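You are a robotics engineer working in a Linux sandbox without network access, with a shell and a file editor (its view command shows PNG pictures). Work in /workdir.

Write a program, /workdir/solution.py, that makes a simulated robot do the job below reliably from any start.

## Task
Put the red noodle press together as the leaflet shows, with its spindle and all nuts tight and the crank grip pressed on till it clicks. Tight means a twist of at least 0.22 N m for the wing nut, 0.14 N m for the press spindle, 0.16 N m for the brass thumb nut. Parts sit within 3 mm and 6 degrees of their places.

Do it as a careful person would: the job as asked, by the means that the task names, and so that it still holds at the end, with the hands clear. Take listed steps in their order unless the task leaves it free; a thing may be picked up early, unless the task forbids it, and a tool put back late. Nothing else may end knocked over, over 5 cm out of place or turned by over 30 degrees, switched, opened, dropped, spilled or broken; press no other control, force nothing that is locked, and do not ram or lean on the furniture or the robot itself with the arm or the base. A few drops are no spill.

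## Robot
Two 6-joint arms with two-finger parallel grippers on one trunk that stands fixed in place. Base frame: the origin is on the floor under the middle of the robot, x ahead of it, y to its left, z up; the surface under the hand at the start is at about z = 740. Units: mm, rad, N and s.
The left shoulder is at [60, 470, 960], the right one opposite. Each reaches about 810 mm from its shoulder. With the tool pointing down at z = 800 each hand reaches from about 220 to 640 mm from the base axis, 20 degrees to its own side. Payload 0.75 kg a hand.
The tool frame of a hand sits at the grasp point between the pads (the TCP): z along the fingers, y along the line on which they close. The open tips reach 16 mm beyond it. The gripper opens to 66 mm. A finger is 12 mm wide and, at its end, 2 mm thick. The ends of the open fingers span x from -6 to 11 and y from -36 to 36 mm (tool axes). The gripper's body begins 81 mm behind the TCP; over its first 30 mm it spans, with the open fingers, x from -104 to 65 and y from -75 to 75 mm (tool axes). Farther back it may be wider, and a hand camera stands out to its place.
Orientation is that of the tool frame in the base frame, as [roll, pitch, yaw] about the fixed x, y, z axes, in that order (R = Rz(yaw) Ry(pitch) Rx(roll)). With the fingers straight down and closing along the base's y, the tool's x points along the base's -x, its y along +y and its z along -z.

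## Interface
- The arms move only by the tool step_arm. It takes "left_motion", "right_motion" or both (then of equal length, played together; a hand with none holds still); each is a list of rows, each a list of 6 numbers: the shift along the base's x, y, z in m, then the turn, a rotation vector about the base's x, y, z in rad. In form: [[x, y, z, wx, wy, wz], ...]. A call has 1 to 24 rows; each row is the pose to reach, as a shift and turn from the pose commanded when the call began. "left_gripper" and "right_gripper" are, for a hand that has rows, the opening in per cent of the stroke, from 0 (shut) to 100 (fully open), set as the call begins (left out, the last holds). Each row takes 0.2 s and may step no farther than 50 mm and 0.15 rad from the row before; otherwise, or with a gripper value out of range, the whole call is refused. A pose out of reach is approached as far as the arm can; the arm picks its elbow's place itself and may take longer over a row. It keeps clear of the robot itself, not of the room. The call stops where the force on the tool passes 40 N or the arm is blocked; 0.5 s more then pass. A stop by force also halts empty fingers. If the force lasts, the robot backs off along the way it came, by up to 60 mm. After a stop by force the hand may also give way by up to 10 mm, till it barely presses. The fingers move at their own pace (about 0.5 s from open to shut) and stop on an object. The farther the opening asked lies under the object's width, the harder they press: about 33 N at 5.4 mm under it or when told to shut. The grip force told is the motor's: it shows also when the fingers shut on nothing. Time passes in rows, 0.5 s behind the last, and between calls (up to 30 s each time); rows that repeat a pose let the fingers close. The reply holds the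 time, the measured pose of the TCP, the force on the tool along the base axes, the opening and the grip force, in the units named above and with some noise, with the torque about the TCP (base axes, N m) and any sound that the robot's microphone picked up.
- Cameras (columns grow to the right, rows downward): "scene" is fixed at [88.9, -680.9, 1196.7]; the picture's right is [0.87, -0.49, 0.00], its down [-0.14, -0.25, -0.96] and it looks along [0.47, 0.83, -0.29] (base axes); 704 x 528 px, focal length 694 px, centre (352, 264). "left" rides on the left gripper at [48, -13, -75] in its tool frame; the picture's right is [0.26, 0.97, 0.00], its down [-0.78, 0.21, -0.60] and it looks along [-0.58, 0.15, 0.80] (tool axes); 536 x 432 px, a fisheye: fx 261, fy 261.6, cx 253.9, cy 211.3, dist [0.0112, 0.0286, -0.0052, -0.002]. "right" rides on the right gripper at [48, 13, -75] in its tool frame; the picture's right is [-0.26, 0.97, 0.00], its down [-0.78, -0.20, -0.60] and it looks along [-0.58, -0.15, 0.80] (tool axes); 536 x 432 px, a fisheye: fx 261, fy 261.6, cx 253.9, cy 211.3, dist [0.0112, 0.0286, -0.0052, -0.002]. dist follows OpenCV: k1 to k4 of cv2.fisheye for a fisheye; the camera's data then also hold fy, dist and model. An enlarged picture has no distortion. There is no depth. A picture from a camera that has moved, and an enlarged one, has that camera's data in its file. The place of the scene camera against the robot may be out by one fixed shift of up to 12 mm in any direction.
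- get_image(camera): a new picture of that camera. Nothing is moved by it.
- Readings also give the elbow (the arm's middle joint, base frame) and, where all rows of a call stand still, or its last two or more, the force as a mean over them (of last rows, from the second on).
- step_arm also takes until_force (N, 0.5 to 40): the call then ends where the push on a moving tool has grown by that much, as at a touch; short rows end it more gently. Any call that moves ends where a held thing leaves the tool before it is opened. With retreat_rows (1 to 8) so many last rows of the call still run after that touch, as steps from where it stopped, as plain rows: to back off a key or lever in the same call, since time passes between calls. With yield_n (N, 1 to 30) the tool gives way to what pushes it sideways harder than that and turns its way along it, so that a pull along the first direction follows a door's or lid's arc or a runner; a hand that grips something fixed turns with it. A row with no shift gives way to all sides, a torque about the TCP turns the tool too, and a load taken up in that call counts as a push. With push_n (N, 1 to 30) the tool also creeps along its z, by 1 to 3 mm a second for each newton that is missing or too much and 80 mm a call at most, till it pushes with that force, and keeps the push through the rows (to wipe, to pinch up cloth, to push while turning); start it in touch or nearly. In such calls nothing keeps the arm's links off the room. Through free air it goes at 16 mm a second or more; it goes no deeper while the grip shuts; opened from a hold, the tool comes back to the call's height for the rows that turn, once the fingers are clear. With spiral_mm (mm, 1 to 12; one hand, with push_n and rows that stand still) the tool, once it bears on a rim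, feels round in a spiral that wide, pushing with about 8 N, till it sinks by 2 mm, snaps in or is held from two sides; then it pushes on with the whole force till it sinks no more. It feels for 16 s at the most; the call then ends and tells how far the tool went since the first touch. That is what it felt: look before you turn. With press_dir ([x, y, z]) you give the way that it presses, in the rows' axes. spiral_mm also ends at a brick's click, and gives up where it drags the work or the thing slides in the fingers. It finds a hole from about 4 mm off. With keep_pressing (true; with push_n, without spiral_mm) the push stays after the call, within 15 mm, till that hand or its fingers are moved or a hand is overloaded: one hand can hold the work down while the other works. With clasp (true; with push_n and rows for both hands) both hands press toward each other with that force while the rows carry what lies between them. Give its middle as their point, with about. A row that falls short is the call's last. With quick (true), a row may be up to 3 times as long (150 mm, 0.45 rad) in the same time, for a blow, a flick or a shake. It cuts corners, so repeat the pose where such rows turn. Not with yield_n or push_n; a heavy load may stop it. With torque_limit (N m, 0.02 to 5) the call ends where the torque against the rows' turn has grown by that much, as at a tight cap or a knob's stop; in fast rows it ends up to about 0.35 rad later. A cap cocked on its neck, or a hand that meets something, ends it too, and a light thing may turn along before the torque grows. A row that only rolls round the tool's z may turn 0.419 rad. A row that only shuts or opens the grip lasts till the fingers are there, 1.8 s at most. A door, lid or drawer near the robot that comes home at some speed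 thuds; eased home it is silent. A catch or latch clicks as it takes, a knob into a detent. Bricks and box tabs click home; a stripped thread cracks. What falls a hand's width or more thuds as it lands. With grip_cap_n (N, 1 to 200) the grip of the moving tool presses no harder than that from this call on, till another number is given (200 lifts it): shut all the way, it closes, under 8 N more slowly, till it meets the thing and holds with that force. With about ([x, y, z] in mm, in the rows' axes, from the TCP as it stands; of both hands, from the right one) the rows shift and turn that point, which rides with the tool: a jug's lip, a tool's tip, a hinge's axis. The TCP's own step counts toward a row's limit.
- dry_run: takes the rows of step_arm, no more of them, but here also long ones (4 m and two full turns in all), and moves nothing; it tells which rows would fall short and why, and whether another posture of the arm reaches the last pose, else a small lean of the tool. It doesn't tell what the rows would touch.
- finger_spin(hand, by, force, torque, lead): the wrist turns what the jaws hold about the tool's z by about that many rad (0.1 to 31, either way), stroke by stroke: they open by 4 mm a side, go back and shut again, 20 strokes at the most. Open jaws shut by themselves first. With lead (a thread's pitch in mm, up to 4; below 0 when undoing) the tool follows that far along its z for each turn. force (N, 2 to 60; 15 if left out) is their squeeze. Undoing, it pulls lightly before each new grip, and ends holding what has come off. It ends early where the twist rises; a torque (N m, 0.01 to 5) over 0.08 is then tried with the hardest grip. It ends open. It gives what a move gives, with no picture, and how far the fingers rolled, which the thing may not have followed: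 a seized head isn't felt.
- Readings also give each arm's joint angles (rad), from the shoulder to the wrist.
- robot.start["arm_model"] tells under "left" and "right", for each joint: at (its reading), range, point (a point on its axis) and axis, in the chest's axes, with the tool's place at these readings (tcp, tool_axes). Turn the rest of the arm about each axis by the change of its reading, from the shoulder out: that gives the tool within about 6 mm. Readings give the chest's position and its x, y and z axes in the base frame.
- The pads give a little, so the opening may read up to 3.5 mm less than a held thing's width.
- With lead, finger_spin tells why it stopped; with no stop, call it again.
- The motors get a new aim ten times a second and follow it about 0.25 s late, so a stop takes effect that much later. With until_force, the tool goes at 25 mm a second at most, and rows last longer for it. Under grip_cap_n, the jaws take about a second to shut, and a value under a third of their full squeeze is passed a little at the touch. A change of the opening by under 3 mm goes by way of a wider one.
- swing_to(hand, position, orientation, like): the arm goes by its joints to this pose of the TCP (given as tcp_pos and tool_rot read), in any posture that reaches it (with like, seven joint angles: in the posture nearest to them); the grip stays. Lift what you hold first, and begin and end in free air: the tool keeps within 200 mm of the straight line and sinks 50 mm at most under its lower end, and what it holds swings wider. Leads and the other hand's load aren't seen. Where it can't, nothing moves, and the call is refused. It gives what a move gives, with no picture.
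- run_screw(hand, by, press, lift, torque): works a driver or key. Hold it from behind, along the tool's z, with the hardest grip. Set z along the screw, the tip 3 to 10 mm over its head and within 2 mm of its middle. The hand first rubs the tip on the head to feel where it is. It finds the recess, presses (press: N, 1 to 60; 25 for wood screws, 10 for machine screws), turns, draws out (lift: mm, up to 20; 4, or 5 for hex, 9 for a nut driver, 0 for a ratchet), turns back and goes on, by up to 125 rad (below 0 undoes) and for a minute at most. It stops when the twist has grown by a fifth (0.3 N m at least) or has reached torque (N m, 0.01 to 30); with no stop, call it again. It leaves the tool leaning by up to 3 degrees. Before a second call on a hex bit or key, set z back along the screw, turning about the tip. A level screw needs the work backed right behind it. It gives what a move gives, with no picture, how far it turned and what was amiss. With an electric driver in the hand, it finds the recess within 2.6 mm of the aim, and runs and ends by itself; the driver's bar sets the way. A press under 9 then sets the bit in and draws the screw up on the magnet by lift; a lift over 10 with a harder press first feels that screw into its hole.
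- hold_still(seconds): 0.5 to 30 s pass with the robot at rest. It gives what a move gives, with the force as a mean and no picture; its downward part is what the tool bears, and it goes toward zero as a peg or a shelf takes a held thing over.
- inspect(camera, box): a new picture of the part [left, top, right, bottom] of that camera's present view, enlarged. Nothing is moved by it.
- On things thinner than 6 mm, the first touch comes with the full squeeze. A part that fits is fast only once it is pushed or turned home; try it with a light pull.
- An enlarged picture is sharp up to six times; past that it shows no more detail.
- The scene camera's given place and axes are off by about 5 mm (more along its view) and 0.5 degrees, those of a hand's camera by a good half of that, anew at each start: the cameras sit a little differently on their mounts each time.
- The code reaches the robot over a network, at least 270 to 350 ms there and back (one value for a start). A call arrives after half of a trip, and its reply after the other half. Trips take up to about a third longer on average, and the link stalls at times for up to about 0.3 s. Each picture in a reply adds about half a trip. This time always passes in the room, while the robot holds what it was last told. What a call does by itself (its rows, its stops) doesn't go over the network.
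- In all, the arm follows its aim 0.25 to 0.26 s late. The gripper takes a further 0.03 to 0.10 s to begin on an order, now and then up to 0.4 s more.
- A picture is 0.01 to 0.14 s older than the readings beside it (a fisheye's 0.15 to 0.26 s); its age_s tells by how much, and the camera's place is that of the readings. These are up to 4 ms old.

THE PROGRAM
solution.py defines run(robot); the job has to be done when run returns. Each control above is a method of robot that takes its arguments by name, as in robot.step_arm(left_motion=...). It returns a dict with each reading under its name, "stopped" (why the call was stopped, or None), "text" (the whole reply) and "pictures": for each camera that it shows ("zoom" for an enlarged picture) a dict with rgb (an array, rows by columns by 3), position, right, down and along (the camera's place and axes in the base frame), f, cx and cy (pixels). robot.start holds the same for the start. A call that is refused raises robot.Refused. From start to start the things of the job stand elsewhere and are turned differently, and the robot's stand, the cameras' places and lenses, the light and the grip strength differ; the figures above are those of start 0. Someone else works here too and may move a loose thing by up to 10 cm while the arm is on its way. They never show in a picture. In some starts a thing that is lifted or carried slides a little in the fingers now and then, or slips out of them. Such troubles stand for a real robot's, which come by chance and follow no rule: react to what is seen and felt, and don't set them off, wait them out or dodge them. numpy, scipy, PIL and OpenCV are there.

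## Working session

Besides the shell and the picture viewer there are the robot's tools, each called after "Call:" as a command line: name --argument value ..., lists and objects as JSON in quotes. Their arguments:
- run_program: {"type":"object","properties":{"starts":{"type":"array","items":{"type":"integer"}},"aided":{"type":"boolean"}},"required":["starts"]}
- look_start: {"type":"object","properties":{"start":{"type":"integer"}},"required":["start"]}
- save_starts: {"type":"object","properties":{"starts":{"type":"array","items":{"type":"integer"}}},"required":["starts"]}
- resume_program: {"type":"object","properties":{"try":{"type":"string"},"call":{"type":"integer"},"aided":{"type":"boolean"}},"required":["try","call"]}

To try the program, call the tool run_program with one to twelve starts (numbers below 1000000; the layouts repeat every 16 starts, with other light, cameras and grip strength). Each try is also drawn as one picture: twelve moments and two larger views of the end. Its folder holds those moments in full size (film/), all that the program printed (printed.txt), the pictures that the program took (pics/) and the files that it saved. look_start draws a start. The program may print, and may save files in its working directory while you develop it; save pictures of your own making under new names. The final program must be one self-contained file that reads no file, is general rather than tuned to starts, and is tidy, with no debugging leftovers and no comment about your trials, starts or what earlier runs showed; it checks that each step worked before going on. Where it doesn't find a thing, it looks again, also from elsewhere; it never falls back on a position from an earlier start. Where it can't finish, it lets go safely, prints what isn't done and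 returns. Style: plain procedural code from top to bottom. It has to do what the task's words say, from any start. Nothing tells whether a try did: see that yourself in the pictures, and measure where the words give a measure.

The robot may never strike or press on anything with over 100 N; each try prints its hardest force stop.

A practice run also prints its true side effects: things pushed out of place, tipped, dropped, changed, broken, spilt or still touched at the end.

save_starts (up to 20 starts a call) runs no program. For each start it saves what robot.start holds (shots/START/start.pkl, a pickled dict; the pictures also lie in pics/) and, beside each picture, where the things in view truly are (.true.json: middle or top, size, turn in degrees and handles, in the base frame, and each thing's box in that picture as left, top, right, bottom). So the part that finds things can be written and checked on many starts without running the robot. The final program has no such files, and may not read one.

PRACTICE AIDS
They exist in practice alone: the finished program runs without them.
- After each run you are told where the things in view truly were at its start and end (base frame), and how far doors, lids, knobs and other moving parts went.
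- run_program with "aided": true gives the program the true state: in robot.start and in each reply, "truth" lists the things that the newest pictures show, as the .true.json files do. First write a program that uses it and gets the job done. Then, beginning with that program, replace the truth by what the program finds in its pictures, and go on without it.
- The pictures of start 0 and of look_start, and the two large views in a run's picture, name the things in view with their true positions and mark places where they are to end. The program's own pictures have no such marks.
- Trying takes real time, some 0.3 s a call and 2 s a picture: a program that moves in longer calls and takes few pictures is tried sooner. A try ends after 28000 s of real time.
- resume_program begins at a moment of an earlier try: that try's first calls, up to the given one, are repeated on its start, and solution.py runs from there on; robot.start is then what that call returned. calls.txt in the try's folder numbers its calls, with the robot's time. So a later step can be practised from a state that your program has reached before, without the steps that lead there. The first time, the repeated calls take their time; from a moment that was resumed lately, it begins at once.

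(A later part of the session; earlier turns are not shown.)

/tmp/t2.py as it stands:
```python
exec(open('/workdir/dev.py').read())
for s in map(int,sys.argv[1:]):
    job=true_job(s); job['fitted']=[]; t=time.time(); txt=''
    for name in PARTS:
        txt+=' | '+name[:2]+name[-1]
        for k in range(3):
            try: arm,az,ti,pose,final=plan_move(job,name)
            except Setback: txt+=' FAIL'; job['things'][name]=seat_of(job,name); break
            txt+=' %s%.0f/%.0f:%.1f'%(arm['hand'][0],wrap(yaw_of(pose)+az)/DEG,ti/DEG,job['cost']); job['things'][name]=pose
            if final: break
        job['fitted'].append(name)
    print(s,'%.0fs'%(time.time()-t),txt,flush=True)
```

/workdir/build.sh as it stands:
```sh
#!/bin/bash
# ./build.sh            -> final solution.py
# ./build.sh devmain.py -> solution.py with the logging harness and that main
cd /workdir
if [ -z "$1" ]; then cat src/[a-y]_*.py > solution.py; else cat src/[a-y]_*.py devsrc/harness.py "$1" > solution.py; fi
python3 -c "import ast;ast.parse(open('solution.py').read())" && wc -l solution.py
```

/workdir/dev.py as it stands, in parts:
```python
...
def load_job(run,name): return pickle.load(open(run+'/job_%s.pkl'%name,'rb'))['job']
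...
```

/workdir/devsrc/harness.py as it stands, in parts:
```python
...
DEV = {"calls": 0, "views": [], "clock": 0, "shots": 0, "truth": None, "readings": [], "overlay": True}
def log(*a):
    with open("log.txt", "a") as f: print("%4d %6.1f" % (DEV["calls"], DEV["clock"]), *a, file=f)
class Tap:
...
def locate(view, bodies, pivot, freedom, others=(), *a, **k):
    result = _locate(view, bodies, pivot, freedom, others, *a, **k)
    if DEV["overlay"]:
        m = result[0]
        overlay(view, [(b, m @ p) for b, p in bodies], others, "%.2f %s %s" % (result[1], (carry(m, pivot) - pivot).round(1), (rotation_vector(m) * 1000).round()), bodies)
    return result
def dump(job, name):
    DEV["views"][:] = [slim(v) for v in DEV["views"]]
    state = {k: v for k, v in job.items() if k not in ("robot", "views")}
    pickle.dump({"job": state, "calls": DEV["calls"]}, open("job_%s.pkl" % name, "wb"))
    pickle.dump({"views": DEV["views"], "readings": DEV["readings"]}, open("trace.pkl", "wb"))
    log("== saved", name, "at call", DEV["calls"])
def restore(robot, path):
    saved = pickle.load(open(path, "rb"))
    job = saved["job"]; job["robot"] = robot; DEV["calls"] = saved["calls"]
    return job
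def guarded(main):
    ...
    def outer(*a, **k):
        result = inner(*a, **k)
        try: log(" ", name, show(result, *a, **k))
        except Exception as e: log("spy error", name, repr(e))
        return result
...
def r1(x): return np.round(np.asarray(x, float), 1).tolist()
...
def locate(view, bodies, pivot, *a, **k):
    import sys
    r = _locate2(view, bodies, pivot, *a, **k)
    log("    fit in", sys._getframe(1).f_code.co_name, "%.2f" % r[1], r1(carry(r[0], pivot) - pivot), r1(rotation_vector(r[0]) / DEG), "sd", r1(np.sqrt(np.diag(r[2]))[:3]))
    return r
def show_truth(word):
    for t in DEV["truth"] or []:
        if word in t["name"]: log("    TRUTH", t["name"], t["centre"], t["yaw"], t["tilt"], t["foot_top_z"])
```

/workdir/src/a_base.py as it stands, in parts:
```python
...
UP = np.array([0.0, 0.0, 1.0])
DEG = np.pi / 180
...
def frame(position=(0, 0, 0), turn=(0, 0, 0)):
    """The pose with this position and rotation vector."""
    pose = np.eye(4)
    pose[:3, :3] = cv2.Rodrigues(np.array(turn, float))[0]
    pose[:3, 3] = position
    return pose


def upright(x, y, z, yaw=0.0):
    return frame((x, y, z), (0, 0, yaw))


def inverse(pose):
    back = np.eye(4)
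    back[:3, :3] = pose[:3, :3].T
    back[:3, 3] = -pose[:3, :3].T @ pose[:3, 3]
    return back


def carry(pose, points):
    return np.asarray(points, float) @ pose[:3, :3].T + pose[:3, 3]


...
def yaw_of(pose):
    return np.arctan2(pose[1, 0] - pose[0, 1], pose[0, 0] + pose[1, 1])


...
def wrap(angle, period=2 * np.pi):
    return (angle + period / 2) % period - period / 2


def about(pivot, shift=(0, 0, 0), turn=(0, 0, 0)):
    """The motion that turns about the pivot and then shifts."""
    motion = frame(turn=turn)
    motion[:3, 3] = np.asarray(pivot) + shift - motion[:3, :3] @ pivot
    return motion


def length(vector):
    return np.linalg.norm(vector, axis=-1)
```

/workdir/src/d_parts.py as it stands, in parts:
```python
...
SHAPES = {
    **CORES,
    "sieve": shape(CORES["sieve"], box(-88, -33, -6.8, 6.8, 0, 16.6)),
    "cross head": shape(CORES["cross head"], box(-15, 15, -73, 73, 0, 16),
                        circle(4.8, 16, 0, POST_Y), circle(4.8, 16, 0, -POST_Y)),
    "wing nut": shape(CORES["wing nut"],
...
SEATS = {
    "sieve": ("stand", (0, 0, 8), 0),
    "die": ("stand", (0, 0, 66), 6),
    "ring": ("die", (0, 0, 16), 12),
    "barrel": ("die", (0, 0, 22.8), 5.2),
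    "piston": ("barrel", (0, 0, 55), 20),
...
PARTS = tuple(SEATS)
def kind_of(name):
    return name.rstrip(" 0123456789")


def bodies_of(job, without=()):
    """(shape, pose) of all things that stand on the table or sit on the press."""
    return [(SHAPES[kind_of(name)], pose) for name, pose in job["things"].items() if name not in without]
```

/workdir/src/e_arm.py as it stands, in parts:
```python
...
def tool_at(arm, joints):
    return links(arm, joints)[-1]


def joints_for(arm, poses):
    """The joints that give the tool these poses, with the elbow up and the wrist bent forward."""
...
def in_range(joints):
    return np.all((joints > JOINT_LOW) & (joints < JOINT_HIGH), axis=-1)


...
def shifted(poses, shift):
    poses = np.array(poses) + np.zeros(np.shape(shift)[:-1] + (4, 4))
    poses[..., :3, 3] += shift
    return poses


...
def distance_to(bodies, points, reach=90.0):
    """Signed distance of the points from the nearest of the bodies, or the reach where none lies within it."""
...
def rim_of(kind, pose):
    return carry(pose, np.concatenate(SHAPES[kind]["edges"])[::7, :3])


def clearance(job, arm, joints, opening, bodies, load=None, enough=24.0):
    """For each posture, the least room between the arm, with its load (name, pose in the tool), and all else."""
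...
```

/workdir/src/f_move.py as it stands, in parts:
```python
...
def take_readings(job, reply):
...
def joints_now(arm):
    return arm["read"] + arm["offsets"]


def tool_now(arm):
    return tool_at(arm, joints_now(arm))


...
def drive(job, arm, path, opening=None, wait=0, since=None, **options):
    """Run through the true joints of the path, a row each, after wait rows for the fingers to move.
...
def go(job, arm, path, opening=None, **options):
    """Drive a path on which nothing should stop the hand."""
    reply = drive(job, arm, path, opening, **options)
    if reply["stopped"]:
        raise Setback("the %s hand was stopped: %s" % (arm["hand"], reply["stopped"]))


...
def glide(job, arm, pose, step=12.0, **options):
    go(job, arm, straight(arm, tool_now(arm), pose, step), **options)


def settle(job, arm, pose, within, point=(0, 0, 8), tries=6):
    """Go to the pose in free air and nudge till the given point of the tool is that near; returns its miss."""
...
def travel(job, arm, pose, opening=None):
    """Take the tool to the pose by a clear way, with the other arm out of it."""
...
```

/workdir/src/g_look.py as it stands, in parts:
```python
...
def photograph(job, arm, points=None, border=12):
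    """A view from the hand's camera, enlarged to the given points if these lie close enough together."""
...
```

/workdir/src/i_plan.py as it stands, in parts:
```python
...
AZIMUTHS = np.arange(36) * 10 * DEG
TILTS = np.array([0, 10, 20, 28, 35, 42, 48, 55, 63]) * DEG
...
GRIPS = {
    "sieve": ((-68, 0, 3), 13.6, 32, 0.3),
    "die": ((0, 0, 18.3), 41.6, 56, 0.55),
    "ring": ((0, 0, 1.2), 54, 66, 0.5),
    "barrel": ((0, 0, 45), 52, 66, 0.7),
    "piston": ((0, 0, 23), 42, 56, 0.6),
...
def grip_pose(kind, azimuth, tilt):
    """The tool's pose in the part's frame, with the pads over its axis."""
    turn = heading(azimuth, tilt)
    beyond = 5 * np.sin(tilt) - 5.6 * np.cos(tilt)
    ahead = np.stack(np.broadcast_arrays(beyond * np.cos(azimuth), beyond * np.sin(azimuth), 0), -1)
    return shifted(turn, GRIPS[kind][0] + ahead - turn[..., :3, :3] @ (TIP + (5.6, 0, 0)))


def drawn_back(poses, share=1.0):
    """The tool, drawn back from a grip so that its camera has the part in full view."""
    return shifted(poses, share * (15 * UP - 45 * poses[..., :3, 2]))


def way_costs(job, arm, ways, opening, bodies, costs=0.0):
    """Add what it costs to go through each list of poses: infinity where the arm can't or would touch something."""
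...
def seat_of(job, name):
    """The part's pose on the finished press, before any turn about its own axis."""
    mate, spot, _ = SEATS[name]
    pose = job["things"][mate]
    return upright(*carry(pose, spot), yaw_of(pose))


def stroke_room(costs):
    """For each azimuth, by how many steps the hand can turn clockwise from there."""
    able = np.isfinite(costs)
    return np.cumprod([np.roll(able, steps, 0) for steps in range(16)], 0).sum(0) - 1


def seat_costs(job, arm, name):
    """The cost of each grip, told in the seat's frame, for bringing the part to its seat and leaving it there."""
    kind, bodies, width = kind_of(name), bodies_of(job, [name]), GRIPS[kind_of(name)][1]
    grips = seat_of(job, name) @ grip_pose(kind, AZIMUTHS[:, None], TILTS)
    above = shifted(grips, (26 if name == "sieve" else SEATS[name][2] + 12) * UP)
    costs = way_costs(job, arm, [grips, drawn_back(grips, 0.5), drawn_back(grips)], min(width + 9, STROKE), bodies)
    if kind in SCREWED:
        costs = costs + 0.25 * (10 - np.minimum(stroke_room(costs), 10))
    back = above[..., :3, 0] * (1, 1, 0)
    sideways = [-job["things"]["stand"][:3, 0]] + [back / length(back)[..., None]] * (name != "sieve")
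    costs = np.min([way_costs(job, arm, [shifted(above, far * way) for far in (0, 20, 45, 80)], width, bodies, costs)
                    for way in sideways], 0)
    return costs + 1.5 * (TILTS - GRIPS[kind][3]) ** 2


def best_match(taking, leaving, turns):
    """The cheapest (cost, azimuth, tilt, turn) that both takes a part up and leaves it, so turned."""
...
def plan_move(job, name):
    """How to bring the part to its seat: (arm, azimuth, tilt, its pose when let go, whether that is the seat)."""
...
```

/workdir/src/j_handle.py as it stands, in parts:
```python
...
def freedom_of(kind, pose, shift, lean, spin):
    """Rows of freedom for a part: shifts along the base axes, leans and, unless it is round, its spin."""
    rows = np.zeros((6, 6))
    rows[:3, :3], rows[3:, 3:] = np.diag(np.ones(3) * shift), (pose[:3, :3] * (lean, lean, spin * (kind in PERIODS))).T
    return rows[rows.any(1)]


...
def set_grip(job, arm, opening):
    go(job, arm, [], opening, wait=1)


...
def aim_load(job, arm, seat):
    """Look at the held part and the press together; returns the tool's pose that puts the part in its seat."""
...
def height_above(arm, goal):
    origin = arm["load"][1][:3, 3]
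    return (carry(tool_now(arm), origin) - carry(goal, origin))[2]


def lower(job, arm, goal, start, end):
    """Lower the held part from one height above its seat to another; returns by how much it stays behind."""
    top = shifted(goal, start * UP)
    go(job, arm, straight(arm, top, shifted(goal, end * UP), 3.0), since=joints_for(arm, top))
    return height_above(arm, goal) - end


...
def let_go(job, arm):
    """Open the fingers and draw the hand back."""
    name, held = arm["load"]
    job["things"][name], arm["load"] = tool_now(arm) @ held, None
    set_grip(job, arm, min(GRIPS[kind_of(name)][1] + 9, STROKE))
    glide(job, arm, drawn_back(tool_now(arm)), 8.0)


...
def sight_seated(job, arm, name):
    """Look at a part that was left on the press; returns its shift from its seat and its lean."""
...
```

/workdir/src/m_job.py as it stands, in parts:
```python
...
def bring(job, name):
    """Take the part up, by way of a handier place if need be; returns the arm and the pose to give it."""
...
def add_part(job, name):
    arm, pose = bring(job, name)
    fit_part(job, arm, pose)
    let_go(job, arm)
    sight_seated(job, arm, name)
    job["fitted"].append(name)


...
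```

View /workdir/start0/pics/000_scene.png

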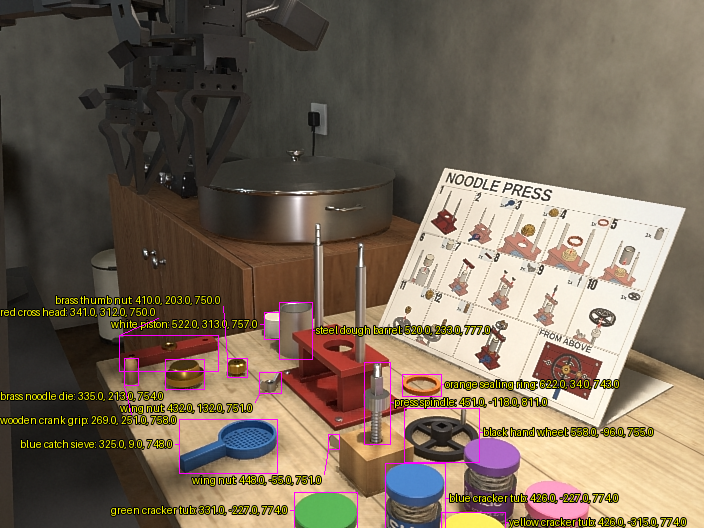

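```bash
cd /workdir; cat > /tmp/t3.py <<'E'
exec(open('/workdir/dev.py').read())
job=load_job('runs/013_start1','ring'); tr=pickle.load(open('runs/013_start1/trace.pkl','rb'))
arm,az,ti,pose,final=plan_move(job,'barrel')
take_readings(job,tr['readings'][-1][3])
held=inverse(grip_pose('barrel',az,ti)); del job['things']['barrel']; arm['load']=('barrel',held)
goal=joints_for(arm,shifted(pose@inverse(held),19.2*UP))
B=bodies_of(job)
print(joints_now(arm),goal,clearance(job,arm,np.array([joints_now(arm),goal]),52,B,arm['load']))
for d in (0,10,20,40,60,80,120):
    for v in ((-1,0,0),(0,0,1),(-.94,-.34,0)):
        j=joints_for(arm,shifted(tool_at(arm,goal),np.array(v)*d)); j0=joints_for(arm,shifted(tool_now(arm),np.array(v)*d))
        print(d,v,in_range(j),clearance(job,arm,j,52,B,arm['load']).round(1),in_range(j0),clearance(job,arm,j0,52,B,arm['load']).round(1),j0.round(2),end=' | ')
    print()
print({k:p[:3,3].round() for k,p in job['things'].items()})
E
OMP_NUM_THREADS=1 python3 /tmp/t3.py
```

```text
[-0.87  0.87  1.41  1.39  1.02 -2.13] [-0.64  0.81  1.2  -1.35  0.69  1.7 ] [23.11 13.88]
0 (-1, 0, 0) True 13.9 True 23.1 [-0.87  0.87  1.41  1.39  1.02 -2.13] | 0 (0, 0, 1) True 13.9 True 23.1 [-0.87  0.87  1.41  1.39  1.02 -2.13] | 0 (-0.94, -0.34, 0) True 13.9 True 23.1 [-0.87  0.87  1.41  1.39  1.02 -2.13] | 
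10 (-1, 0, 0) True 4.2 True 24.0 [-0.89  0.85  1.45  1.39  1.03 -2.16] | 10 (0, 0, 1) True 13.9 True 23.1 [-0.87  0.85  1.42  1.37  1.02 -2.11] | 10 (-0.94, -0.34, 0) True 4.7 True 24.0 [-0.89  0.86  1.43  1.38  1.03 -2.15] | 
20 (-1, 0, 0) True -4.0 True 24.0 [-0.9   0.84  1.49  1.39  1.03 -2.18] | 20 (0, 0, 1) True 14.1 True 23.1 [-0.87  0.82  1.42  1.36  1.02 -2.09] | 20 (-0.94, -0.34, 0) True -1.5 True 24.0 [-0.91  0.85  1.45  1.38  1.04 -2.16] | 
40 (-1, 0, 0) True -2.4 True 24.0 [-0.94  0.81  1.55  1.39  1.05 -2.23] | 40 (0, 0, 1) True 14.3 True 23.1 [-0.87  0.78  1.43  1.34  1.03 -2.05] | 40 (-0.94, -0.34, 0) True -3.2 True 24.0 [-0.95  0.84  1.48  1.36  1.07 -2.19] | 
60 (-1, 0, 0) True 11.6 True 24.0 [-0.97  0.78  1.61  1.38  1.07 -2.27] | 60 (0, 0, 1) True 16.7 True 23.1 [-0.87  0.74  1.43  1.32  1.04 -2.  ] | 60 (-0.94, -0.34, 0) True 2.2 True 24.0 [-0.99  0.82  1.51  1.34  1.09 -2.21] | 
80 (-1, 0, 0) True 24.0 True 24.0 [-1.01  0.76  1.66  1.38  1.09 -2.31] | 80 (0, 0, 1) True 21.0 True 24.0 [-0.87  0.7   1.42  1.29  1.05 -1.95] | 80 (-0.94, -0.34, 0) True 10.2 True 24.0 [-1.03  0.81  1.53  1.33  1.12 -2.23] | 
120 (-1, 0, 0) True 24.0 True 10.2 [-1.09  0.71  1.76  1.35  1.13 -2.38] | 120 (0, 0, 1) True 24.0 True 24.0 [-0.87  0.64  1.4   1.25  1.08 -1.85] | 120 (-0.94, -0.34, 0) True 24.0 True 24.0 [-1.12  0.8   1.56  1.28  1.17 -2.27] | 
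{'stand': array([514., -31., 740.]), 'wheel': array([ 577., -217.,  740.]), 'cross head': array([341., 198., 740.]), 'piston': array([625.,  44., 740.]), 'thumb nut': array([ 411., -115.,  740.]), 'block': array([ 450., -224.,  740.]), 'spindle': array([ 450., -224.,  744.]), 'crank grip': array([630., 127., 740.]), 'wing nut 1': array([ 311., -161.,  740.]), 'wing nut 2': array([339.,  44., 740.]), 'tub 0': array([ 329., -420.,  740.]), 'tub 1': array([ 424., -333.,  740.]), 'tub 2': array([ 519., -334.,  740.]), 'tub 3': array([ 423., -421.,  740.]), 'tub 4': array([ 516., -421.,  740.]), 'tub 5': array([ 330., -332.,  740.]), 'sieve': array([515., -30., 747.]), 'die': array([514., -32., 806.]), 'ring': array([514., -31., 822.])}
```

```bash
cd /workdir; python3 - <<'E'
import re
p='src/i_plan.py'; s=open(p).read()
old=s[s.index("    back = above[..., :3, 0] * (1, 1, 0)"):s.index("    return costs + 1.5 * (TILTS - GRIPS[kind][3]) ** 2")]
new='''    back = above[..., :3, 0] * (1, 1, 0)
    back /= length(back)[..., None]
    swept = rim_of(kind, seat_of(job, name)) + (above - grips)[0, 0, :3, 3] + np.multiply.outer((20, 45), back[:, :1])
    blocked = (distance_to(bodies, swept, 9.0).min((0, 2)) < 4) | (name == "sieve")
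    costs = np.min([way_costs(job, arm, [shifted(above, far * way) for far in (0, 20, 45, 80)], width, bodies, start)
                    for way, start in ((-job["things"]["stand"][:3, 0], costs),
                                       (back, np.where(blocked[:, None], np.inf, costs)))], 0)
'''
open(p,'w').write(s.replace(old,new))
E
OMP_NUM_THREADS=1 python3 /tmp/t2.py 1 13 14 4 | cut -c1-420
python3 - <<'E'
import pickle
t=pickle.load(open('/workdir/runs/013_start1/trace.pkl','rb'))
print(t['readings'][-1][3]['text'][:900])
E
```

```text
1 7s  | sie r0/20:1.4 | die r0/42:2.3 | rig r0/42:2.0 | bal l0/55:1.8 | pin l-10/48:2.6 | crd l-90/55:2.0 | wi1 l0/42:2.9 | wi2 r80/35:2.3 | spe r80/55:1.4 | whl r50/42:2.6 | tht r90/55:2.3 | crp l-30/28:5.0 r60/48:1.5
13 3s  | sie l0/10:1.3 | die l0/42:2.3 | rig l0/42:2.1 | bal l0/55:1.8 | pin l0/48:2.4 | crd l-90/28:1.6 | wi1 l-10/42:3.3 | wi2 FAIL | spe l0/48:1.2 | whl r50/55:3.4 | tht l0/48:1.5 | crp l-50/42:3.9
14 12s  | sie r0/42:2.1 | die l0/42:2.3 | rig l0/42:2.1 | bal l0/55:1.6 | pin l-20/35:2.1 | crd l-90/48:1.5 | wi1 r90/0:5.2 l0/35:2.4 | wi2 r90/42:2.7 | spe r80/55:1.7 | whl r70/48:3.9 | tht l-0/55:2.0 | crp r50/0:5.5 l-60/48:1.6
4 10s  | sie r0/42:1.9 | die l0/35:3.5 | rig l0/48:2.3 | bal l0/55:1.7 | pin l-10/48:2.3 | crd l-90/55:2.7 | wi1 l10/48:2.6 | wi2 r130/0:6.3 r80/55:3.2 | spe r70/63:2.4 | whl r90/28:8.6 l-60/55:2.8 | tht l-20/55:2.7 | crp r30/55:1.6
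clock: 213.7
left_tcp_pos: [546.2, 153.6, 827.4]
left_tool_rot: [3.051, 1.145, -2.881]
left_force: [6.4, -6.3, -9.4]
left_moment: [-0.11, -0.01, -0.11]
left_gripper_width: 51.3
left_grip_force: 33.1
left_joint angles: [0.878, 0.876, 0.0, 1.41, -1.438, 1.054, 2.136]
left_elbow: [232.1, 263.1, 1106.0]
right_tcp_pos: [281.2, -466.6, 1093.5]
right_tool_rot: [3.138, 0.325, 3.142]
right_force: [1.8, 0.6, 1.2]
right_moment: [-0.02, 0.0, -0.04]
right_gripper_width: 63.2
right_grip_force: 0.1
right_joint angles: [0.016, -0.665, 0.0, 2.068, -0.002, 1.414, 0.014]
right_elbow: [-78.0, -472.2, 1233.0]
left joints allow a turn about the tool's z of: [5.061, -0.873]
chest position: [-0.0, 0.1, 960.1]
chest axes: [[1.0, 0.0, -0.0001], [0.0, 1.0, 0.0], [0.0001, 0.0, 1.0]]
```

```bash
cd /workdir; cat > src/k_screw.py <<'E'
# ---------------------------------------------------------------- screwing
# The arms can't bring a hand straight above the press, so a slanting hand swings round the screw's axis.

def plan_strokes(job, name, opening):
    """The arm, tilt, first azimuth and span of the longest clockwise stroke on this part."""
    kind, bodies, plans = kind_of(name), bodies_of(job, [name]), []
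    grips = frame(job["things"][name][:3, 3]) @ grip_pose(kind, AZIMUTHS[:, None], TILTS)
    for arm in job["arms"].values():
        costs = way_costs(job, arm, [grips, shifted(grips, 6 * UP)], opening, bodies)
        room = stroke_room(np.where(costs < 3.5, costs, np.inf))
        worth = room - 3 * (TILTS - GRIPS[kind][3]) ** 2
        side, tilt = np.unravel_index(worth.argmax(), worth.shape)
        plans.append((worth.max(), arm, TILTS[tilt], AZIMUTHS[side], room[side, tilt] * AZIMUTHS[1]))
    return max(plans, key=lambda plan: plan[0])[1:]


def swing(arm, start, axis, angle, sink, step=0.1):
    """The joints on the tool's way clockwise round an upright axis, sinking as it goes."""
    shares = np.linspace(0, 1, int(abs(angle) / step) + 2)
    return joints_for(arm, np.array([about(axis, -sink * share * UP, -angle * share * UP) @ start for share in shares]))


E
cat > devsrc/m4.py <<'E'
def tr(job, word):
    job["robot"].get_image(camera="scene"); show_truth(word)
def fm(arm, axis):
    return "F%s M%s Mz %.2f" % (r1(arm["force"]), arm["moment"], arm["moment"][2] + np.cross((tool_now(arm)[:3, 3] - axis) / 1000, arm["force"])[2])
def main(robot):
    job = restore(robot, "/workdir/runs/013_start1/job_ring.pkl")
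    for name in PARTS[3:6]:
        add_part(job, name)
        tr(job, kind_of(name))
        dump(job, name.replace(" ", ""))
    name = "wing nut 1"
    arm, seat = bring(job, name)
    depth = SEATS[name][2]
    travel(job, arm, shifted(seat @ inverse(arm["load"][1]), (depth + 14) * UP))
    goal = aim_load(job, arm, seat)
    glide(job, arm, shifted(goal, (depth + 7) * UP), 4.0)
    settle(job, arm, shifted(goal, (depth + 3) * UP), 0.6, arm["load"][1][:3, 3])
    job["goal"] = goal; job["hand"] = arm["hand"]
    tr(job, "wing"); dump(job, "above")
    for a, b in ((3, -1), (-1, -3), (-3, -5)):
        lower(job, arm, goal, depth + a, depth + b); tr(job, "wing")
    axis = (goal @ arm["load"][1])[:3, 3]
    start = shifted(goal, (depth - 4) * UP)
    for k in range(3):
        path = swing(arm, start, axis, 0.5, 0.2)
        if not in_range(path).all(): break
        go(job, arm, path[1:], since=path[0]); start = tool_at(arm, path[-1])
        log("turned", height_above(arm, goal), fm(arm, axis)); tr(job, "wing")
    let_go(job, arm); tr(job, "wing")
    sight_seated(job, arm, name)
    dump(job, "started")
run = guarded(main)
E
./build.sh devsrc/m4.py; grep -n "" runs/013_start1/calls.txt | sed -n 90,96p | cut -c1-150
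```

```text
1604 solution.py
90:90 188.0 s step_arm
91:91 190.5 s step_arm
92:92 190.8 s inspect
93:93 197.4 s step_arm
94:94 203.1 s step_arm
95:95 203.5 s inspect
96:96 205.6 s step_arm
```

Call:
resume_program --try "013_start1" --call 92 --aided true

```text
start 1: the program ran to its end; ended at 428 s after 122 calls; force stops 0; side effects: none; picture: runs/014_start1/film.png
truly, at the start (base frame, mm): blue catch sieve middle [335.0, -55.0, 749.0], turned -3.0 degrees; brass noodle die middle [425.0, 70.0, 754.0], turned 25.0 degrees; orange sealing ring middle [249.0, 127.0, 743.0], turned -136.0 degrees; steel dough barrel middle [550.0, 162.0, 777.0], turned 57.0 degrees; white piston middle [621.0, 53.0, 757.0], turned -17.0 degrees; red cross head middle [335.0, 204.0, 750.0], turned 1.0 degrees; black hand wheel middle [577.0, -208.0, 755.0], turned -122.0 degrees; wing nut middle [310.0, -156.0, 751.0], turned -51.0 degrees; wing nut middle [335.0, 51.0, 751.0], turned 131.0 degrees; press spindle middle [451.0, -218.0, 811.0], turned -90.0 degrees; brass thumb nut middle [409.0, -108.0, 750.0], turned 55.0 degrees; wooden crank grip middle [624.0, 136.0, 758.0], turned 84.0 degrees; green cracker tub middle [331.0, -327.0, 774.0], turned -101.0 degrees; blue cracker tub middle [426.0, -327.0, 774.0], turned -83.0 degrees; red cracker tub middle [331.0, -415.0, 774.0], turned -110.0 degrees; purple cracker tub middle [521.0, -327.0, 774.0], turned -65.0 degrees
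truly, at the end (base frame, mm): blue catch sieve middle [484.0, -22.0, 756.0], turned -90.0 degrees; brass noodle die middle [511.0, -24.0, 820.0], turned 8.0 degrees; orange sealing ring middle [511.0, -23.0, 825.0], turned 104.0 degrees; steel dough barrel middle [511.0, -24.0, 866.0], turned 37.0 degrees; white piston middle [511.0, -24.0, 901.0], turned 32.0 degrees; red cross head middle [510.0, -22.0, 950.0], turned 90.0 degrees; black hand wheel middle [577.0, -208.0, 755.0], turned -122.0 degrees; wing nut middle [511.0, 35.0, 974.0], turned -72.0 degrees; wing nut middle [335.0, 51.0, 751.0], turned 131.0 degrees; press spindle middle [451.0, -218.0, 811.0], turned -90.0 degrees; brass thumb nut middle [409.0, -108.0, 750.0], turned 55.0 degrees; wooden crank grip middle [624.0, 136.0, 758.0], turned 84.0 degrees; red cracker tub middle [331.0, -415.0, 774.0], turned -110.0 degrees; green cracker tub middle [331.0, -327.0, 774.0], turned -101.0 degrees; press leaflet middle [792.0, 6.0, 873.0], turned -83.0 degrees; yellow cracker tub middle [426.0, -415.0, 774.0], turned -92.0 degrees
truly, parts that move: brown carton left bottom flap turns from 90 (shut) to 0 (open) degrees: 0 at the start, 0 to 0 on the way, 0 at the end
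```

```bash
cd /workdir; cut -c1-200 runs/014_start1/log.txt | grep -v "TRUTH wing nut \[33" | cut -c6-
```

```text
   0.0   plan_move barrel left az 20 tilt 63 to [514.0, -31.7, 828.6] [0.0, 0.0, -20.8] True
 202.7     fit in sight_part 0.62 [-0.5, 0.4, 1.1] [-0.1, -0.0, 0.0] sd [0.2, 0.1, 0.1]
 207.9   settle miss 0.78/0.9 F[-5.6, 5.2, 3.1]
 209.1   set_grip 0 -> 51.0
 215.9     fit in sight_load 0.76 [0.0, -0.1, 0.6] [0.2, -0.4, 0.0] sd [0.2, 0.1, 0.1]
 215.9     fit in sight_press 0.59 [1.2, 0.1, 0.5] [0.1, 0.0, -0.0] sd [0.1, 0.1, 0.1]
 220.1   settle miss 0.47/0.6 F[-1.5, 2.3, -1.6]
 221.5   lower 8.2>1.2 behind 0.3 side [-0.6, -0.5] F[-0.7, -1.7, -0.6]
 222.5   lower 1.2>-1.0 behind 2.0 side [-0.3, -0.5] F[0.0, -1.9, 1.1]
 223.8   set_grip 61 -> 61.2
 226.0     fit in sight_press 0.62 [1.2, 0.3, -0.0] [0.1, -0.0, -0.0] sd [0.2, 0.1, 0.2]
 226.0     fit in sight_seated 0.64 [0.2, 0.3, -2.0] [-0.1, 1.0, -0.0] sd [0.1, 0.1, 0.1]
 226.0   sight_seated barrel [-0.1, -0.3, -0.5] lean 1.3 share 0.64
 226.0     TRUTH steel dough barrel [511.0, -24.0, 866.0] 37.0 0 [829.0, 904.0]
 226.0 == saved barrel at call 111
 226.0   plan_move piston left az 300 tilt 48 to [515.2, -31.8, 883.1] [0.0, 0.0, 49.2] True
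 236.4     fit in sight_part 0.77 [0.5, 0.5, 0.5] [-0.0, -0.0, 0.0] sd [0.1, 0.2, 0.2]
 245.5   settle miss 0.79/0.9 F[-3.5, 1.1, -0.2]
 247.3   set_grip 0 -> 40.1
 260.4     fit in sight_load 0.69 [-0.1, -0.1, 0.3] [-0.2, 0.1, 0.0] sd [0.4, 0.1, 0.3]
 260.4     fit in sight_press 0.51 [-0.6, -0.2, 1.3] [0.1, -0.8, -0.0] sd [0.2, 0.1, 0.2]
 267.1   settle miss 0.71/0.6 F[-1.7, 0.3, -4.0]
 268.5   lower 23.0>16.0 behind 2.6 side [0.1, -1.5] F[2.0, -2.6, 1.8]
 273.8   feel_round r1.5 behind 0.3 side [0.6, 0.2] F[6.3, -11.2, -0.9]
 275.4   lower 16.0>7.5 behind 2.4 side [0.8, -0.6] F[0.4, -1.1, 3.0]
 280.7   feel_round r1.5 behind 0.7 side [0.5, -0.4] F[3.9, -5.2, -1.2]
 282.1   lower 7.5>-1.0 behind 2.4 side [0.8, -0.9] F[1.1, -1.4, 1.7]
 283.3   set_grip 51 -> 51.0
 285.6     fit in sight_press 0.56 [0.6, 0.3, 0.5] [-0.0, -0.0, -0.1] sd [0.2, 0.1, 0.2]
 285.6     fit in sight_seated 0.65 [0.1, 0.7, -2.0] [0.1, 0.2, 0.0] sd [0.6, 0.3, 0.3]
 285.6   sight_seated piston [0.1, -0.6, 0.2] lean 0.9 share 0.65
 285.6     TRUTH white piston [511.0, -24.0, 901.0] 32.0 0 [884.0, 918.0]
 285.6 == saved piston at call 139
 285.6   plan_move cross head left az 180 tilt 55 to [513.6, -30.9, 940.2] [0.0, 0.0, 179.3] True
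 297.2     fit in sight_part 0.75 [0.2, 0.4, 0.5] [0.1, 0.0, -0.0] sd [0.1, 0.1, 0.1]
 304.6   settle miss 0.47/0.9 F[2.0, -0.3, 1.6]
 305.9   set_grip 0 -> 29.9
 316.1     fit in sight_load 0.83 [0.5, -0.3, 0.0] [0.2, -0.0, -0.3] sd [0.1, 0.1, 0.1]
 316.1     fit in sight_press 0.49 [0.5, 2.5, 2.1] [0.3, -0.1, 0.1] sd [0.2, 0.3, 0.4]
 321.4   settle miss 0.61/0.6 F[-1.9, 0.6, -5.7]
 322.8   lower 33.0>26.0 behind 2.9 side [0.8, 0.2] F[0.9, -1.7, -0.7]
 328.1   feel_round r1.5 behind 4.1 side [-0.1, -0.3] F[6.3, -3.9, -2.2]
 333.5   feel_round r3.0 behind 2.0 side [0.9, 1.4] F[11.7, -9.5, -1.3]
 334.9     fit in sight_load 0.83 [0.1, -0.2, 0.5] [-0.1, 0.0, -0.0] sd [0.1, 0.1, 0.1]
 334.9     fit in sight_press 0.45 [0.6, 1.8, 2.9] [-0.1, 0.1, -0.0] sd [0.2, 0.4, 0.4]
 342.1   settle miss 0.27/0.6 F[-8.4, 8.1, -2.3]
 343.5   lower 33.0>26.0 behind 3.1 side [1.0, -0.4] F[1.1, -2.0, 0.7]
 348.8   feel_round r1.5 behind 3.2 side [-0.6, -0.7] F[7.3, -5.0, -1.5]
 354.0   feel_round r3.0 behind 1.5 side [0.5, -0.1] F[5.2, -4.6, -2.3]
 355.6   lower 26.0>17.0 behind 4.5 side [-0.1, -1.1] F[1.7, -2.6, 1.2]
 361.0   feel_round r1.5 behind 1.2 side [-0.4, -1.4] F[13.5, -10.2, -2.2]
 362.6   lower 17.0>8.0 behind 3.5 side [-0.4, -1.3] F[1.6, -1.5, 1.4]
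 367.9   feel_round r1.5 behind -0.9 side [-0.6, -1.2] F[7.7, -5.8, -1.4]
 369.6   lower 8.0>-1.0 behind 4.3 side [-0.3, -1.0] F[2.5, -2.1, 1.7]
 374.8   feel_round r1.5 behind 1.4 side [-0.7, -1.2] F[8.0, -6.8, -3.5]
 376.4   set_grip 39 -> 38.8
 378.6     fit in sight_press 0.38 [-0.1, 2.1, 1.1] [0.1, 0.2, -0.1] sd [0.1, 0.7, 0.4]
 378.6     fit in sight_seated 0.71 [-0.2, -0.2, -3.5] [0.1, -0.2, 0.2] sd [0.1, 0.1, 0.1]
 378.6   sight_seated cross head [-0.3, 0.4, -0.2] lean 0.1 share 0.71
 378.6     TRUTH red cross head [510.0, -22.0, 950.0] 90.0 0 [940.0, 960.0]
 378.6 == saved crosshead at call 180
 378.6   plan_move wing nut 1 left az 298 tilt 42 to [514.3, 27.1, 956.2] [-0.0, -0.0, -170.7] True
 384.6     fit in sight_part 0.52 [2.3, -1.0, -0.2] [-0.0, -0.0, 0.6] sd [0.3, 0.4, 0.4]
 391.4   settle miss 0.90/0.9 F[0.0, -4.0, -0.8]
 392.7   set_grip 0 -> 14.6
 401.3     fit in sight_load 0.65 [-0.1, 0.2, 0.3] [0.2, 0.2, 8.3] sd [0.5, 0.1, 0.2]
 401.3     fit in sight_press 0.65 [0.6, 0.6, 0.3] [0.1, 0.3, -0.2] sd [0.2, 0.1, 0.1]
 410.1   settle miss 0.51/0.6 F[-1.8, 2.6, -3.7]
 410.1     TRUTH wing nut [511.0, 35.0, 985.0] 12.0 1 [974.0, 996.0]
 410.1 == saved above at call 198
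 411.9   lower 17.0>13.0 behind 0.1 side [-0.2, -0.6] F[3.3, -5.0, 1.5]
 411.9     TRUTH wing nut [511.0, 35.0, 980.0] 12.0 1 [969.0, 992.0]
 413.5   lower 13.0>11.0 behind 1.4 side [-0.2, 0.4] F[-3.3, 4.2, 0.3]
 413.5     TRUTH wing nut [511.0, 36.0, 980.0] 12.0 1 [968.0, 991.0]
 415.0   lower 11.0>9.0 behind 1.9 side [0.3, -0.3] F[0.4, 0.8, 1.9]
 415.0     TRUTH wing nut [511.0, 35.0, 978.0] 12.0 0 [967.0, 989.0]
 417.6 turned 6.972567639166755 F[7.2, -9.6, -1.0] M[0.2  0.01 0.13] Mz 0.15
 417.6     TRUTH wing nut [511.0, 35.0, 974.0] -16.0 0 [963.0, 985.0]
 420.1 turned 7.3219066074019565 F[-5.9, 3.7, -4.8] M[ 0.1  -0.12  0.08] Mz 0.09
 420.1     TRUTH wing nut [511.0, 35.0, 974.0] -44.0 0 [963.0, 985.0]
 422.7 turned 7.624328884407191 F[-10.6, 4.9, -5.0] M[ 0.17 -0.12  0.12] Mz 0.16
 422.7     TRUTH wing nut [511.0, 35.0, 974.0] -72.0 0 [963.0, 985.0]
 424.5   set_grip 25 -> 24.8
 427.0     TRUTH wing nut [511.0, 35.0, 974.0] -72.0 0 [963.0, 985.0]
 427.0     fit in sight_press 0.60 [0.2, -0.6, 0.2] [0.1, -0.1, -0.0] sd [0.1, 0.4, 0.4]
 427.0     fit in sight_seated 0.65 [0.6, 0.1, -0.1] [-0.1, -0.1, 3.1] sd [0.1, 0.7, 0.4]
 427.0   sight_seated wing nut 1 [0.6, 0.5, 7.6] lean 0.4 share 0.65
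 427.0 == saved started at call 214
```

View /workdir/runs/014_start1/film.png

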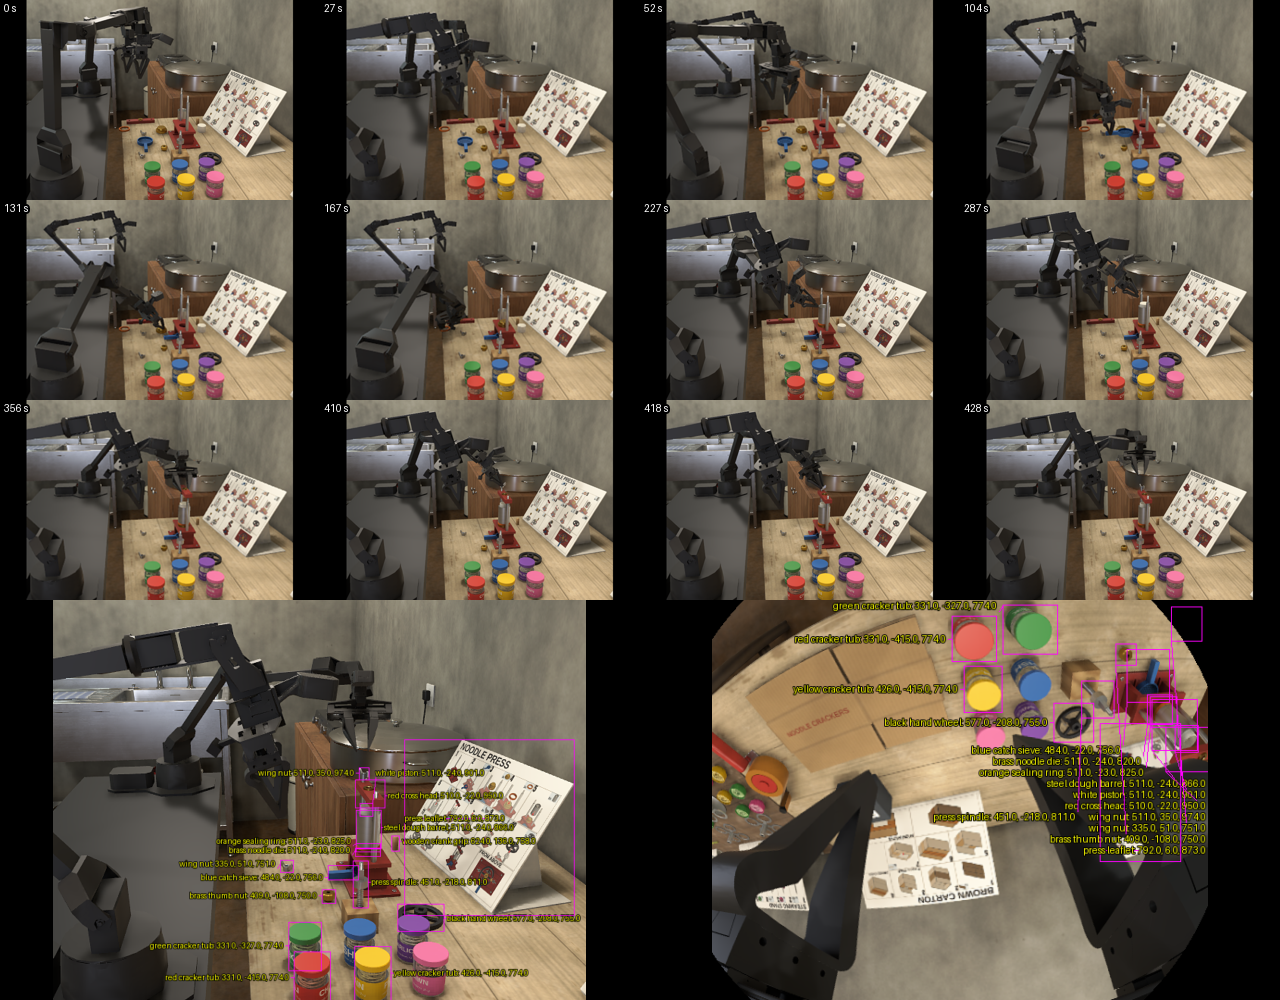

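```bash
cd /workdir
tail -2 runs/014_start1/calls.txt; cat > devsrc/m5.py <<'E'
def tr(job, word):
    job["robot"].get_image(camera="scene")
    return [(t["foot_top_z"][0], t["yaw"]) for t in DEV["truth"] if word in t["name"] and t["centre"][2] > 900]
def fm(arm, axis):
    return "F%s Mz %.2f w%.1f" % (r1(arm["force"]), arm["moment"][2] + np.cross((tool_now(arm)[:3, 3] - axis) / 1000, arm["force"])[2], arm["opening"])
def main(robot):
    job = restore(robot, "/workdir/runs/014_start1/job_started.pkl")
    name, kind = "wing nut 1", "wing nut"
    job["robot"].get_image(camera="scene"); log([t for t in DEV["truth"] if "wing" in t["name"]][0])
    arm, tilt, first, span = plan_strokes(job, name, 52)
    log(arm["hand"], tilt / DEG, first / DEG, span / DEG)
    pose = job["things"][name]; axis = pose[:3, 3].copy(); yaw = yaw_of(pose); last = None
    for stroke in range(14):
        azimuth = first - (first - yaw + 0.1) % (np.pi / 2) + 0.1
        angle = np.pi if span - (first - azimuth) > np.pi - 0.1 else np.pi / 2
        grip = frame(axis) @ grip_pose(kind, azimuth, tilt)
        if last is None: travel(job, arm, drawn_back(grip), 52); glide(job, arm, shifted(grip, 4 * UP))
        else: go(job, arm, swing(arm, shifted(grip, 5 * UP), axis, wrap(azimuth - last - 2) + 2, 0, 0.13)[::-1])
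        settle(job, arm, grip, 1.0)
        pose = upright(*axis, yaw)
        view = photograph(job, arm, rim_of(kind, pose), 20)
        motion, share, _ = locate(view, [(SHAPES[kind], pose)], axis, freedom_of(kind, pose, 1.0, 0.003, 0.2), view["fingers"])
        axis, yaw = carry(motion, axis), yaw + yaw_of(motion)
        grip = tool_now(arm)
        set_grip(job, arm, 0)
        log("closed", fm(arm, axis), tr(job, "wing"))
        for k in range(2):
            path = swing(arm, grip, axis, angle / 2, 0.2)
            reply = drive(job, arm, path[1:], since=path[0], torque_limit=0.3); grip = tool_at(arm, path[-1])
            log("turned", round(angle / DEG / 2), fm(arm, axis), tr(job, "wing"), [l for l in reply["text"].split("\n") if not l.startswith(("left", "right", "chest", "clock"))])
            if reply["stopped"]: break
        last = yaw_of(tool_now(arm) @ inverse(grip_pose(kind, 0, tilt))); yaw -= wrap(azimuth - last - 2) + 2
        set_grip(job, arm, 52)
        job["things"][name] = upright(*axis, yaw); job["last"] = last
        dump(job, "s%d" % stroke)
        if reply["stopped"]: break
run = guarded(main)
E
./build.sh devsrc/m5.py
```

```text
213 427.4 s get_image
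214 427.9 s inspect
1609 solution.py
```

Call:
resume_program --try "014_start1" --call 214 --aided true

```text
start 1: the program ran to its end; ended at 516 s after 60 calls; force stops 0; side effects: sp head is still touched; picture: runs/015_start1/film.png
truly, at the start (base frame, mm): blue catch sieve middle [335.0, -55.0, 749.0], turned -3.0 degrees; brass noodle die middle [425.0, 70.0, 754.0], turned 25.0 degrees; orange sealing ring middle [249.0, 127.0, 743.0], turned -136.0 degrees; steel dough barrel middle [550.0, 162.0, 777.0], turned 57.0 degrees; white piston middle [621.0, 53.0, 757.0], turned -17.0 degrees; red cross head middle [335.0, 204.0, 750.0], turned 1.0 degrees; black hand wheel middle [577.0, -208.0, 755.0], turned -122.0 degrees; wing nut middle [310.0, -156.0, 751.0], turned -51.0 degrees; wing nut middle [335.0, 51.0, 751.0], turned 131.0 degrees; press spindle middle [451.0, -218.0, 811.0], turned -90.0 degrees; brass thumb nut middle [409.0, -108.0, 750.0], turned 55.0 degrees; wooden crank grip middle [624.0, 136.0, 758.0], turned 84.0 degrees; green cracker tub middle [331.0, -327.0, 774.0], turned -101.0 degrees; blue cracker tub middle [426.0, -327.0, 774.0], turned -83.0 degrees; red cracker tub middle [331.0, -415.0, 774.0], turned -110.0 degrees; purple cracker tub middle [521.0, -327.0, 774.0], turned -65.0 degrees
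truly, at the end (base frame, mm): blue catch sieve middle [484.0, -22.0, 756.0], turned -90.0 degrees; brass noodle die middle [511.0, -24.0, 820.0], turned 8.0 degrees; orange sealing ring middle [511.0, -23.0, 825.0], turned 104.0 degrees; steel dough barrel middle [511.0, -24.0, 866.0], turned 37.0 degrees; white piston middle [511.0, -24.0, 901.0], turned 32.0 degrees; red cross head middle [511.0, -24.0, 950.0], turned 89.0 degrees; black hand wheel middle [577.0, -208.0, 755.0], turned -122.0 degrees; wing nut middle [511.0, 35.0, 973.0], turned -51.0 degrees; wing nut middle [335.0, 51.0, 751.0], turned 131.0 degrees; press spindle middle [451.0, -218.0, 811.0], turned -90.0 degrees; brass thumb nut middle [409.0, -108.0, 750.0], turned 55.0 degrees; wooden crank grip middle [624.0, 136.0, 758.0], turned 84.0 degrees; red cracker tub middle [331.0, -415.0, 774.0], turned -110.0 degrees; press leaflet middle [792.0, 6.0, 873.0], turned -83.0 degrees; green cracker tub middle [331.0, -327.0, 774.0], turned -101.0 degrees; yellow cracker tub middle [426.0, -415.0, 774.0], turned -92.0 degrees
truly, parts that move: brown carton left bottom flap turns from 90 (shut) to 0 (open) degrees: 0 at the start, 0 to 0 on the way, 0 at the end
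```

```bash
cd /workdir; cut -c1-330 runs/015_start1/log.txt | grep -v "set_grip\|settle\|== saved" | cut -c6-
```

```text
   0.0 {'name': 'wing nut', 'centre': [511.0, 35.0, 974.0], 'size': [40.0, 16.0, 22.0], 'yaw': -84.0, 'tilt': 0, 'foot_top_z': [963.0, 985.0]}
   0.0 left 55.0 20.0 119.99999999999999
 440.3     fit in main 0.57 [0.3, -0.6, 0.4] [-0.0, -0.1, -14.0] sd [0.3, 0.1, 0.0]
 442.8 closed F[-6.2, 10.7, 1.0] Mz -0.08 w36.7 [(963.0, -87.0)]
 445.8 turned 45 F[1.5, -4.2, -0.6] Mz 0.12 w36.4 [(963.0, -133.0)] []
 448.8 turned 45 F[-9.7, 7.3, 0.4] Mz 0.12 w13.9 [(963.0, 129.0)] []
 455.9     fit in main 0.38 [-0.7, 0.5, -1.0] [-0.0, -0.1, 8.8] sd [0.3, 0.1, 0.0]
 458.3 closed F[-3.1, 3.9, 0.6] Mz -0.12 w13.9 [(963.0, 161.0)]
 461.6 turned 45 F[1.4, -3.1, -0.7] Mz 0.08 w13.9 [(963.0, 116.0)] []
 464.6 turned 45 F[-8.3, 5.3, 0.4] Mz 0.14 w13.9 [(963.0, 71.0)] []
 471.3     fit in main 0.37 [0.0, -0.2, 0.0] [0.0, -0.1, -22.6] sd [0.4, 0.1, 0.1]
 473.4 closed F[-0.5, 0.3, 3.3] Mz -0.03 w13.9 [(963.0, 33.0)]
 476.8 turned 45 F[-4.0, -0.4, 0.9] Mz 0.13 w13.9 [(962.0, -11.0)] []
 479.8 turned 45 F[-8.6, 4.6, -0.1] Mz 0.15 w13.9 [(962.0, -56.0)] []
 489.9     fit in main 0.39 [-0.6, 0.5, -0.6] [0.0, -0.1, -27.0] sd [0.3, 0.1, 0.0]
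 492.2 closed F[3.5, -2.7, 0.7] Mz 0.16 w13.9 [(962.0, -33.0)]
 495.2 turned 45 F[-4.3, 1.0, 0.9] Mz 0.10 w13.9 [(962.0, -77.0)] []
 498.2 turned 45 F[-9.0, 2.7, -0.3] Mz 0.21 w13.9 [(962.0, -122.0)] []
 505.0     fit in main 0.56 [0.8, 0.8, -0.3] [-0.1, -0.0, 0.6] sd [0.3, 0.2, 0.0]
 507.4 closed F[0.5, -1.1, 3.5] Mz -0.00 w38.1 [(962.0, -122.0)]
 510.4 turned 45 F[-4.4, 0.9, -3.7] Mz 0.14 w38.1 [(962.0, -167.0)] []
 513.8 STOPPED stopped in row 8 (left hand): the held thing left the tool; the commanded pose is now the measured one
 513.8 turned 45 F[3.6, -2.2, 0.6] Mz -0.07 w0.0 [(962.0, -51.0)] ['stopped in row 8 (left hand): the held thing left the tool; the commanded pose is now the measured one']
```

```bash
cd /workdir; cat > devsrc/m5.py <<'E'
def tr(job, word):
    job["robot"].get_image(camera="scene")
    return [(t["foot_top_z"][0], t["yaw"]) for t in DEV["truth"] if word in t["name"] and t["centre"][2] > 900]
def fm(arm, axis):
    return "F%s Mz %.2f w%.1f" % (r1(arm["force"]), arm["moment"][2] + np.cross((tool_now(arm)[:3, 3] - axis) / 1000, arm["force"])[2], arm["opening"])
def extra(reply): return [l[:150] for l in reply["text"].split("\n") if not l.startswith(("left", "right", "chest", "clock"))]
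def main(robot):
    job = restore(robot, "/workdir/runs/014_start1/job_started.pkl")
    name, kind = "wing nut 1", "wing nut"
    arm, tilt, first, span = plan_strokes(job, name, 52)
    pose = job["things"][name]; axis = pose[:3, 3].copy(); limit = 0.3; total = 0; stops = 0
    def grip_at(azimuth): return shifted(frame(axis) @ grip_pose(kind, azimuth, tilt), 7 * np.array([np.cos(azimuth), np.sin(azimuth), 0]))
    travel(job, arm, drawn_back(grip_at(first)), 52); glide(job, arm, shifted(grip_at(first), 4 * UP)); settle(job, arm, grip_at(first), 1)
    for stroke in range(24):
        grip = grip_at(first)
        path = swing(arm, grip, axis, span, 0.4, 0.14)
        reply = drive(job, arm, path[1:], 0, wait=4, since=path[0], torque_limit=limit)
        last = yaw_of(tool_now(arm) @ inverse(grip_pose(kind, 0, tilt))); done = wrap(first - last - 2) + 2
        log("turned", round(done / DEG), fm(arm, axis), r1((tool_now(arm) - grip_at(last))[:3, 3]), tr(job, "wing"), extra(reply))
        axis[2] = max(axis[2] - 0.55, 956.2)
        if reply["stopped"]:
            dump(job, "stop%d" % stops); stops += 1; limit += 0.1
            if stops > 5: break
        back = swing(arm, grip_at(first), axis, done, 0, 0.14)[::-1]
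        back = joints_for(arm, shifted(tool_at(arm, back), np.outer(np.minimum(np.arange(len(back)), np.arange(len(back))[::-1]).clip(0, 2) * 2, UP)))
        go(job, arm, np.r_[back[1:], back[-1:]], 52, wait=2)
        log("back", r1((tool_now(arm) - grip_at(first))[:3, 3]))
run = guarded(main)
E
./build.sh devsrc/m5.py
```

```text
1600 solution.py
```

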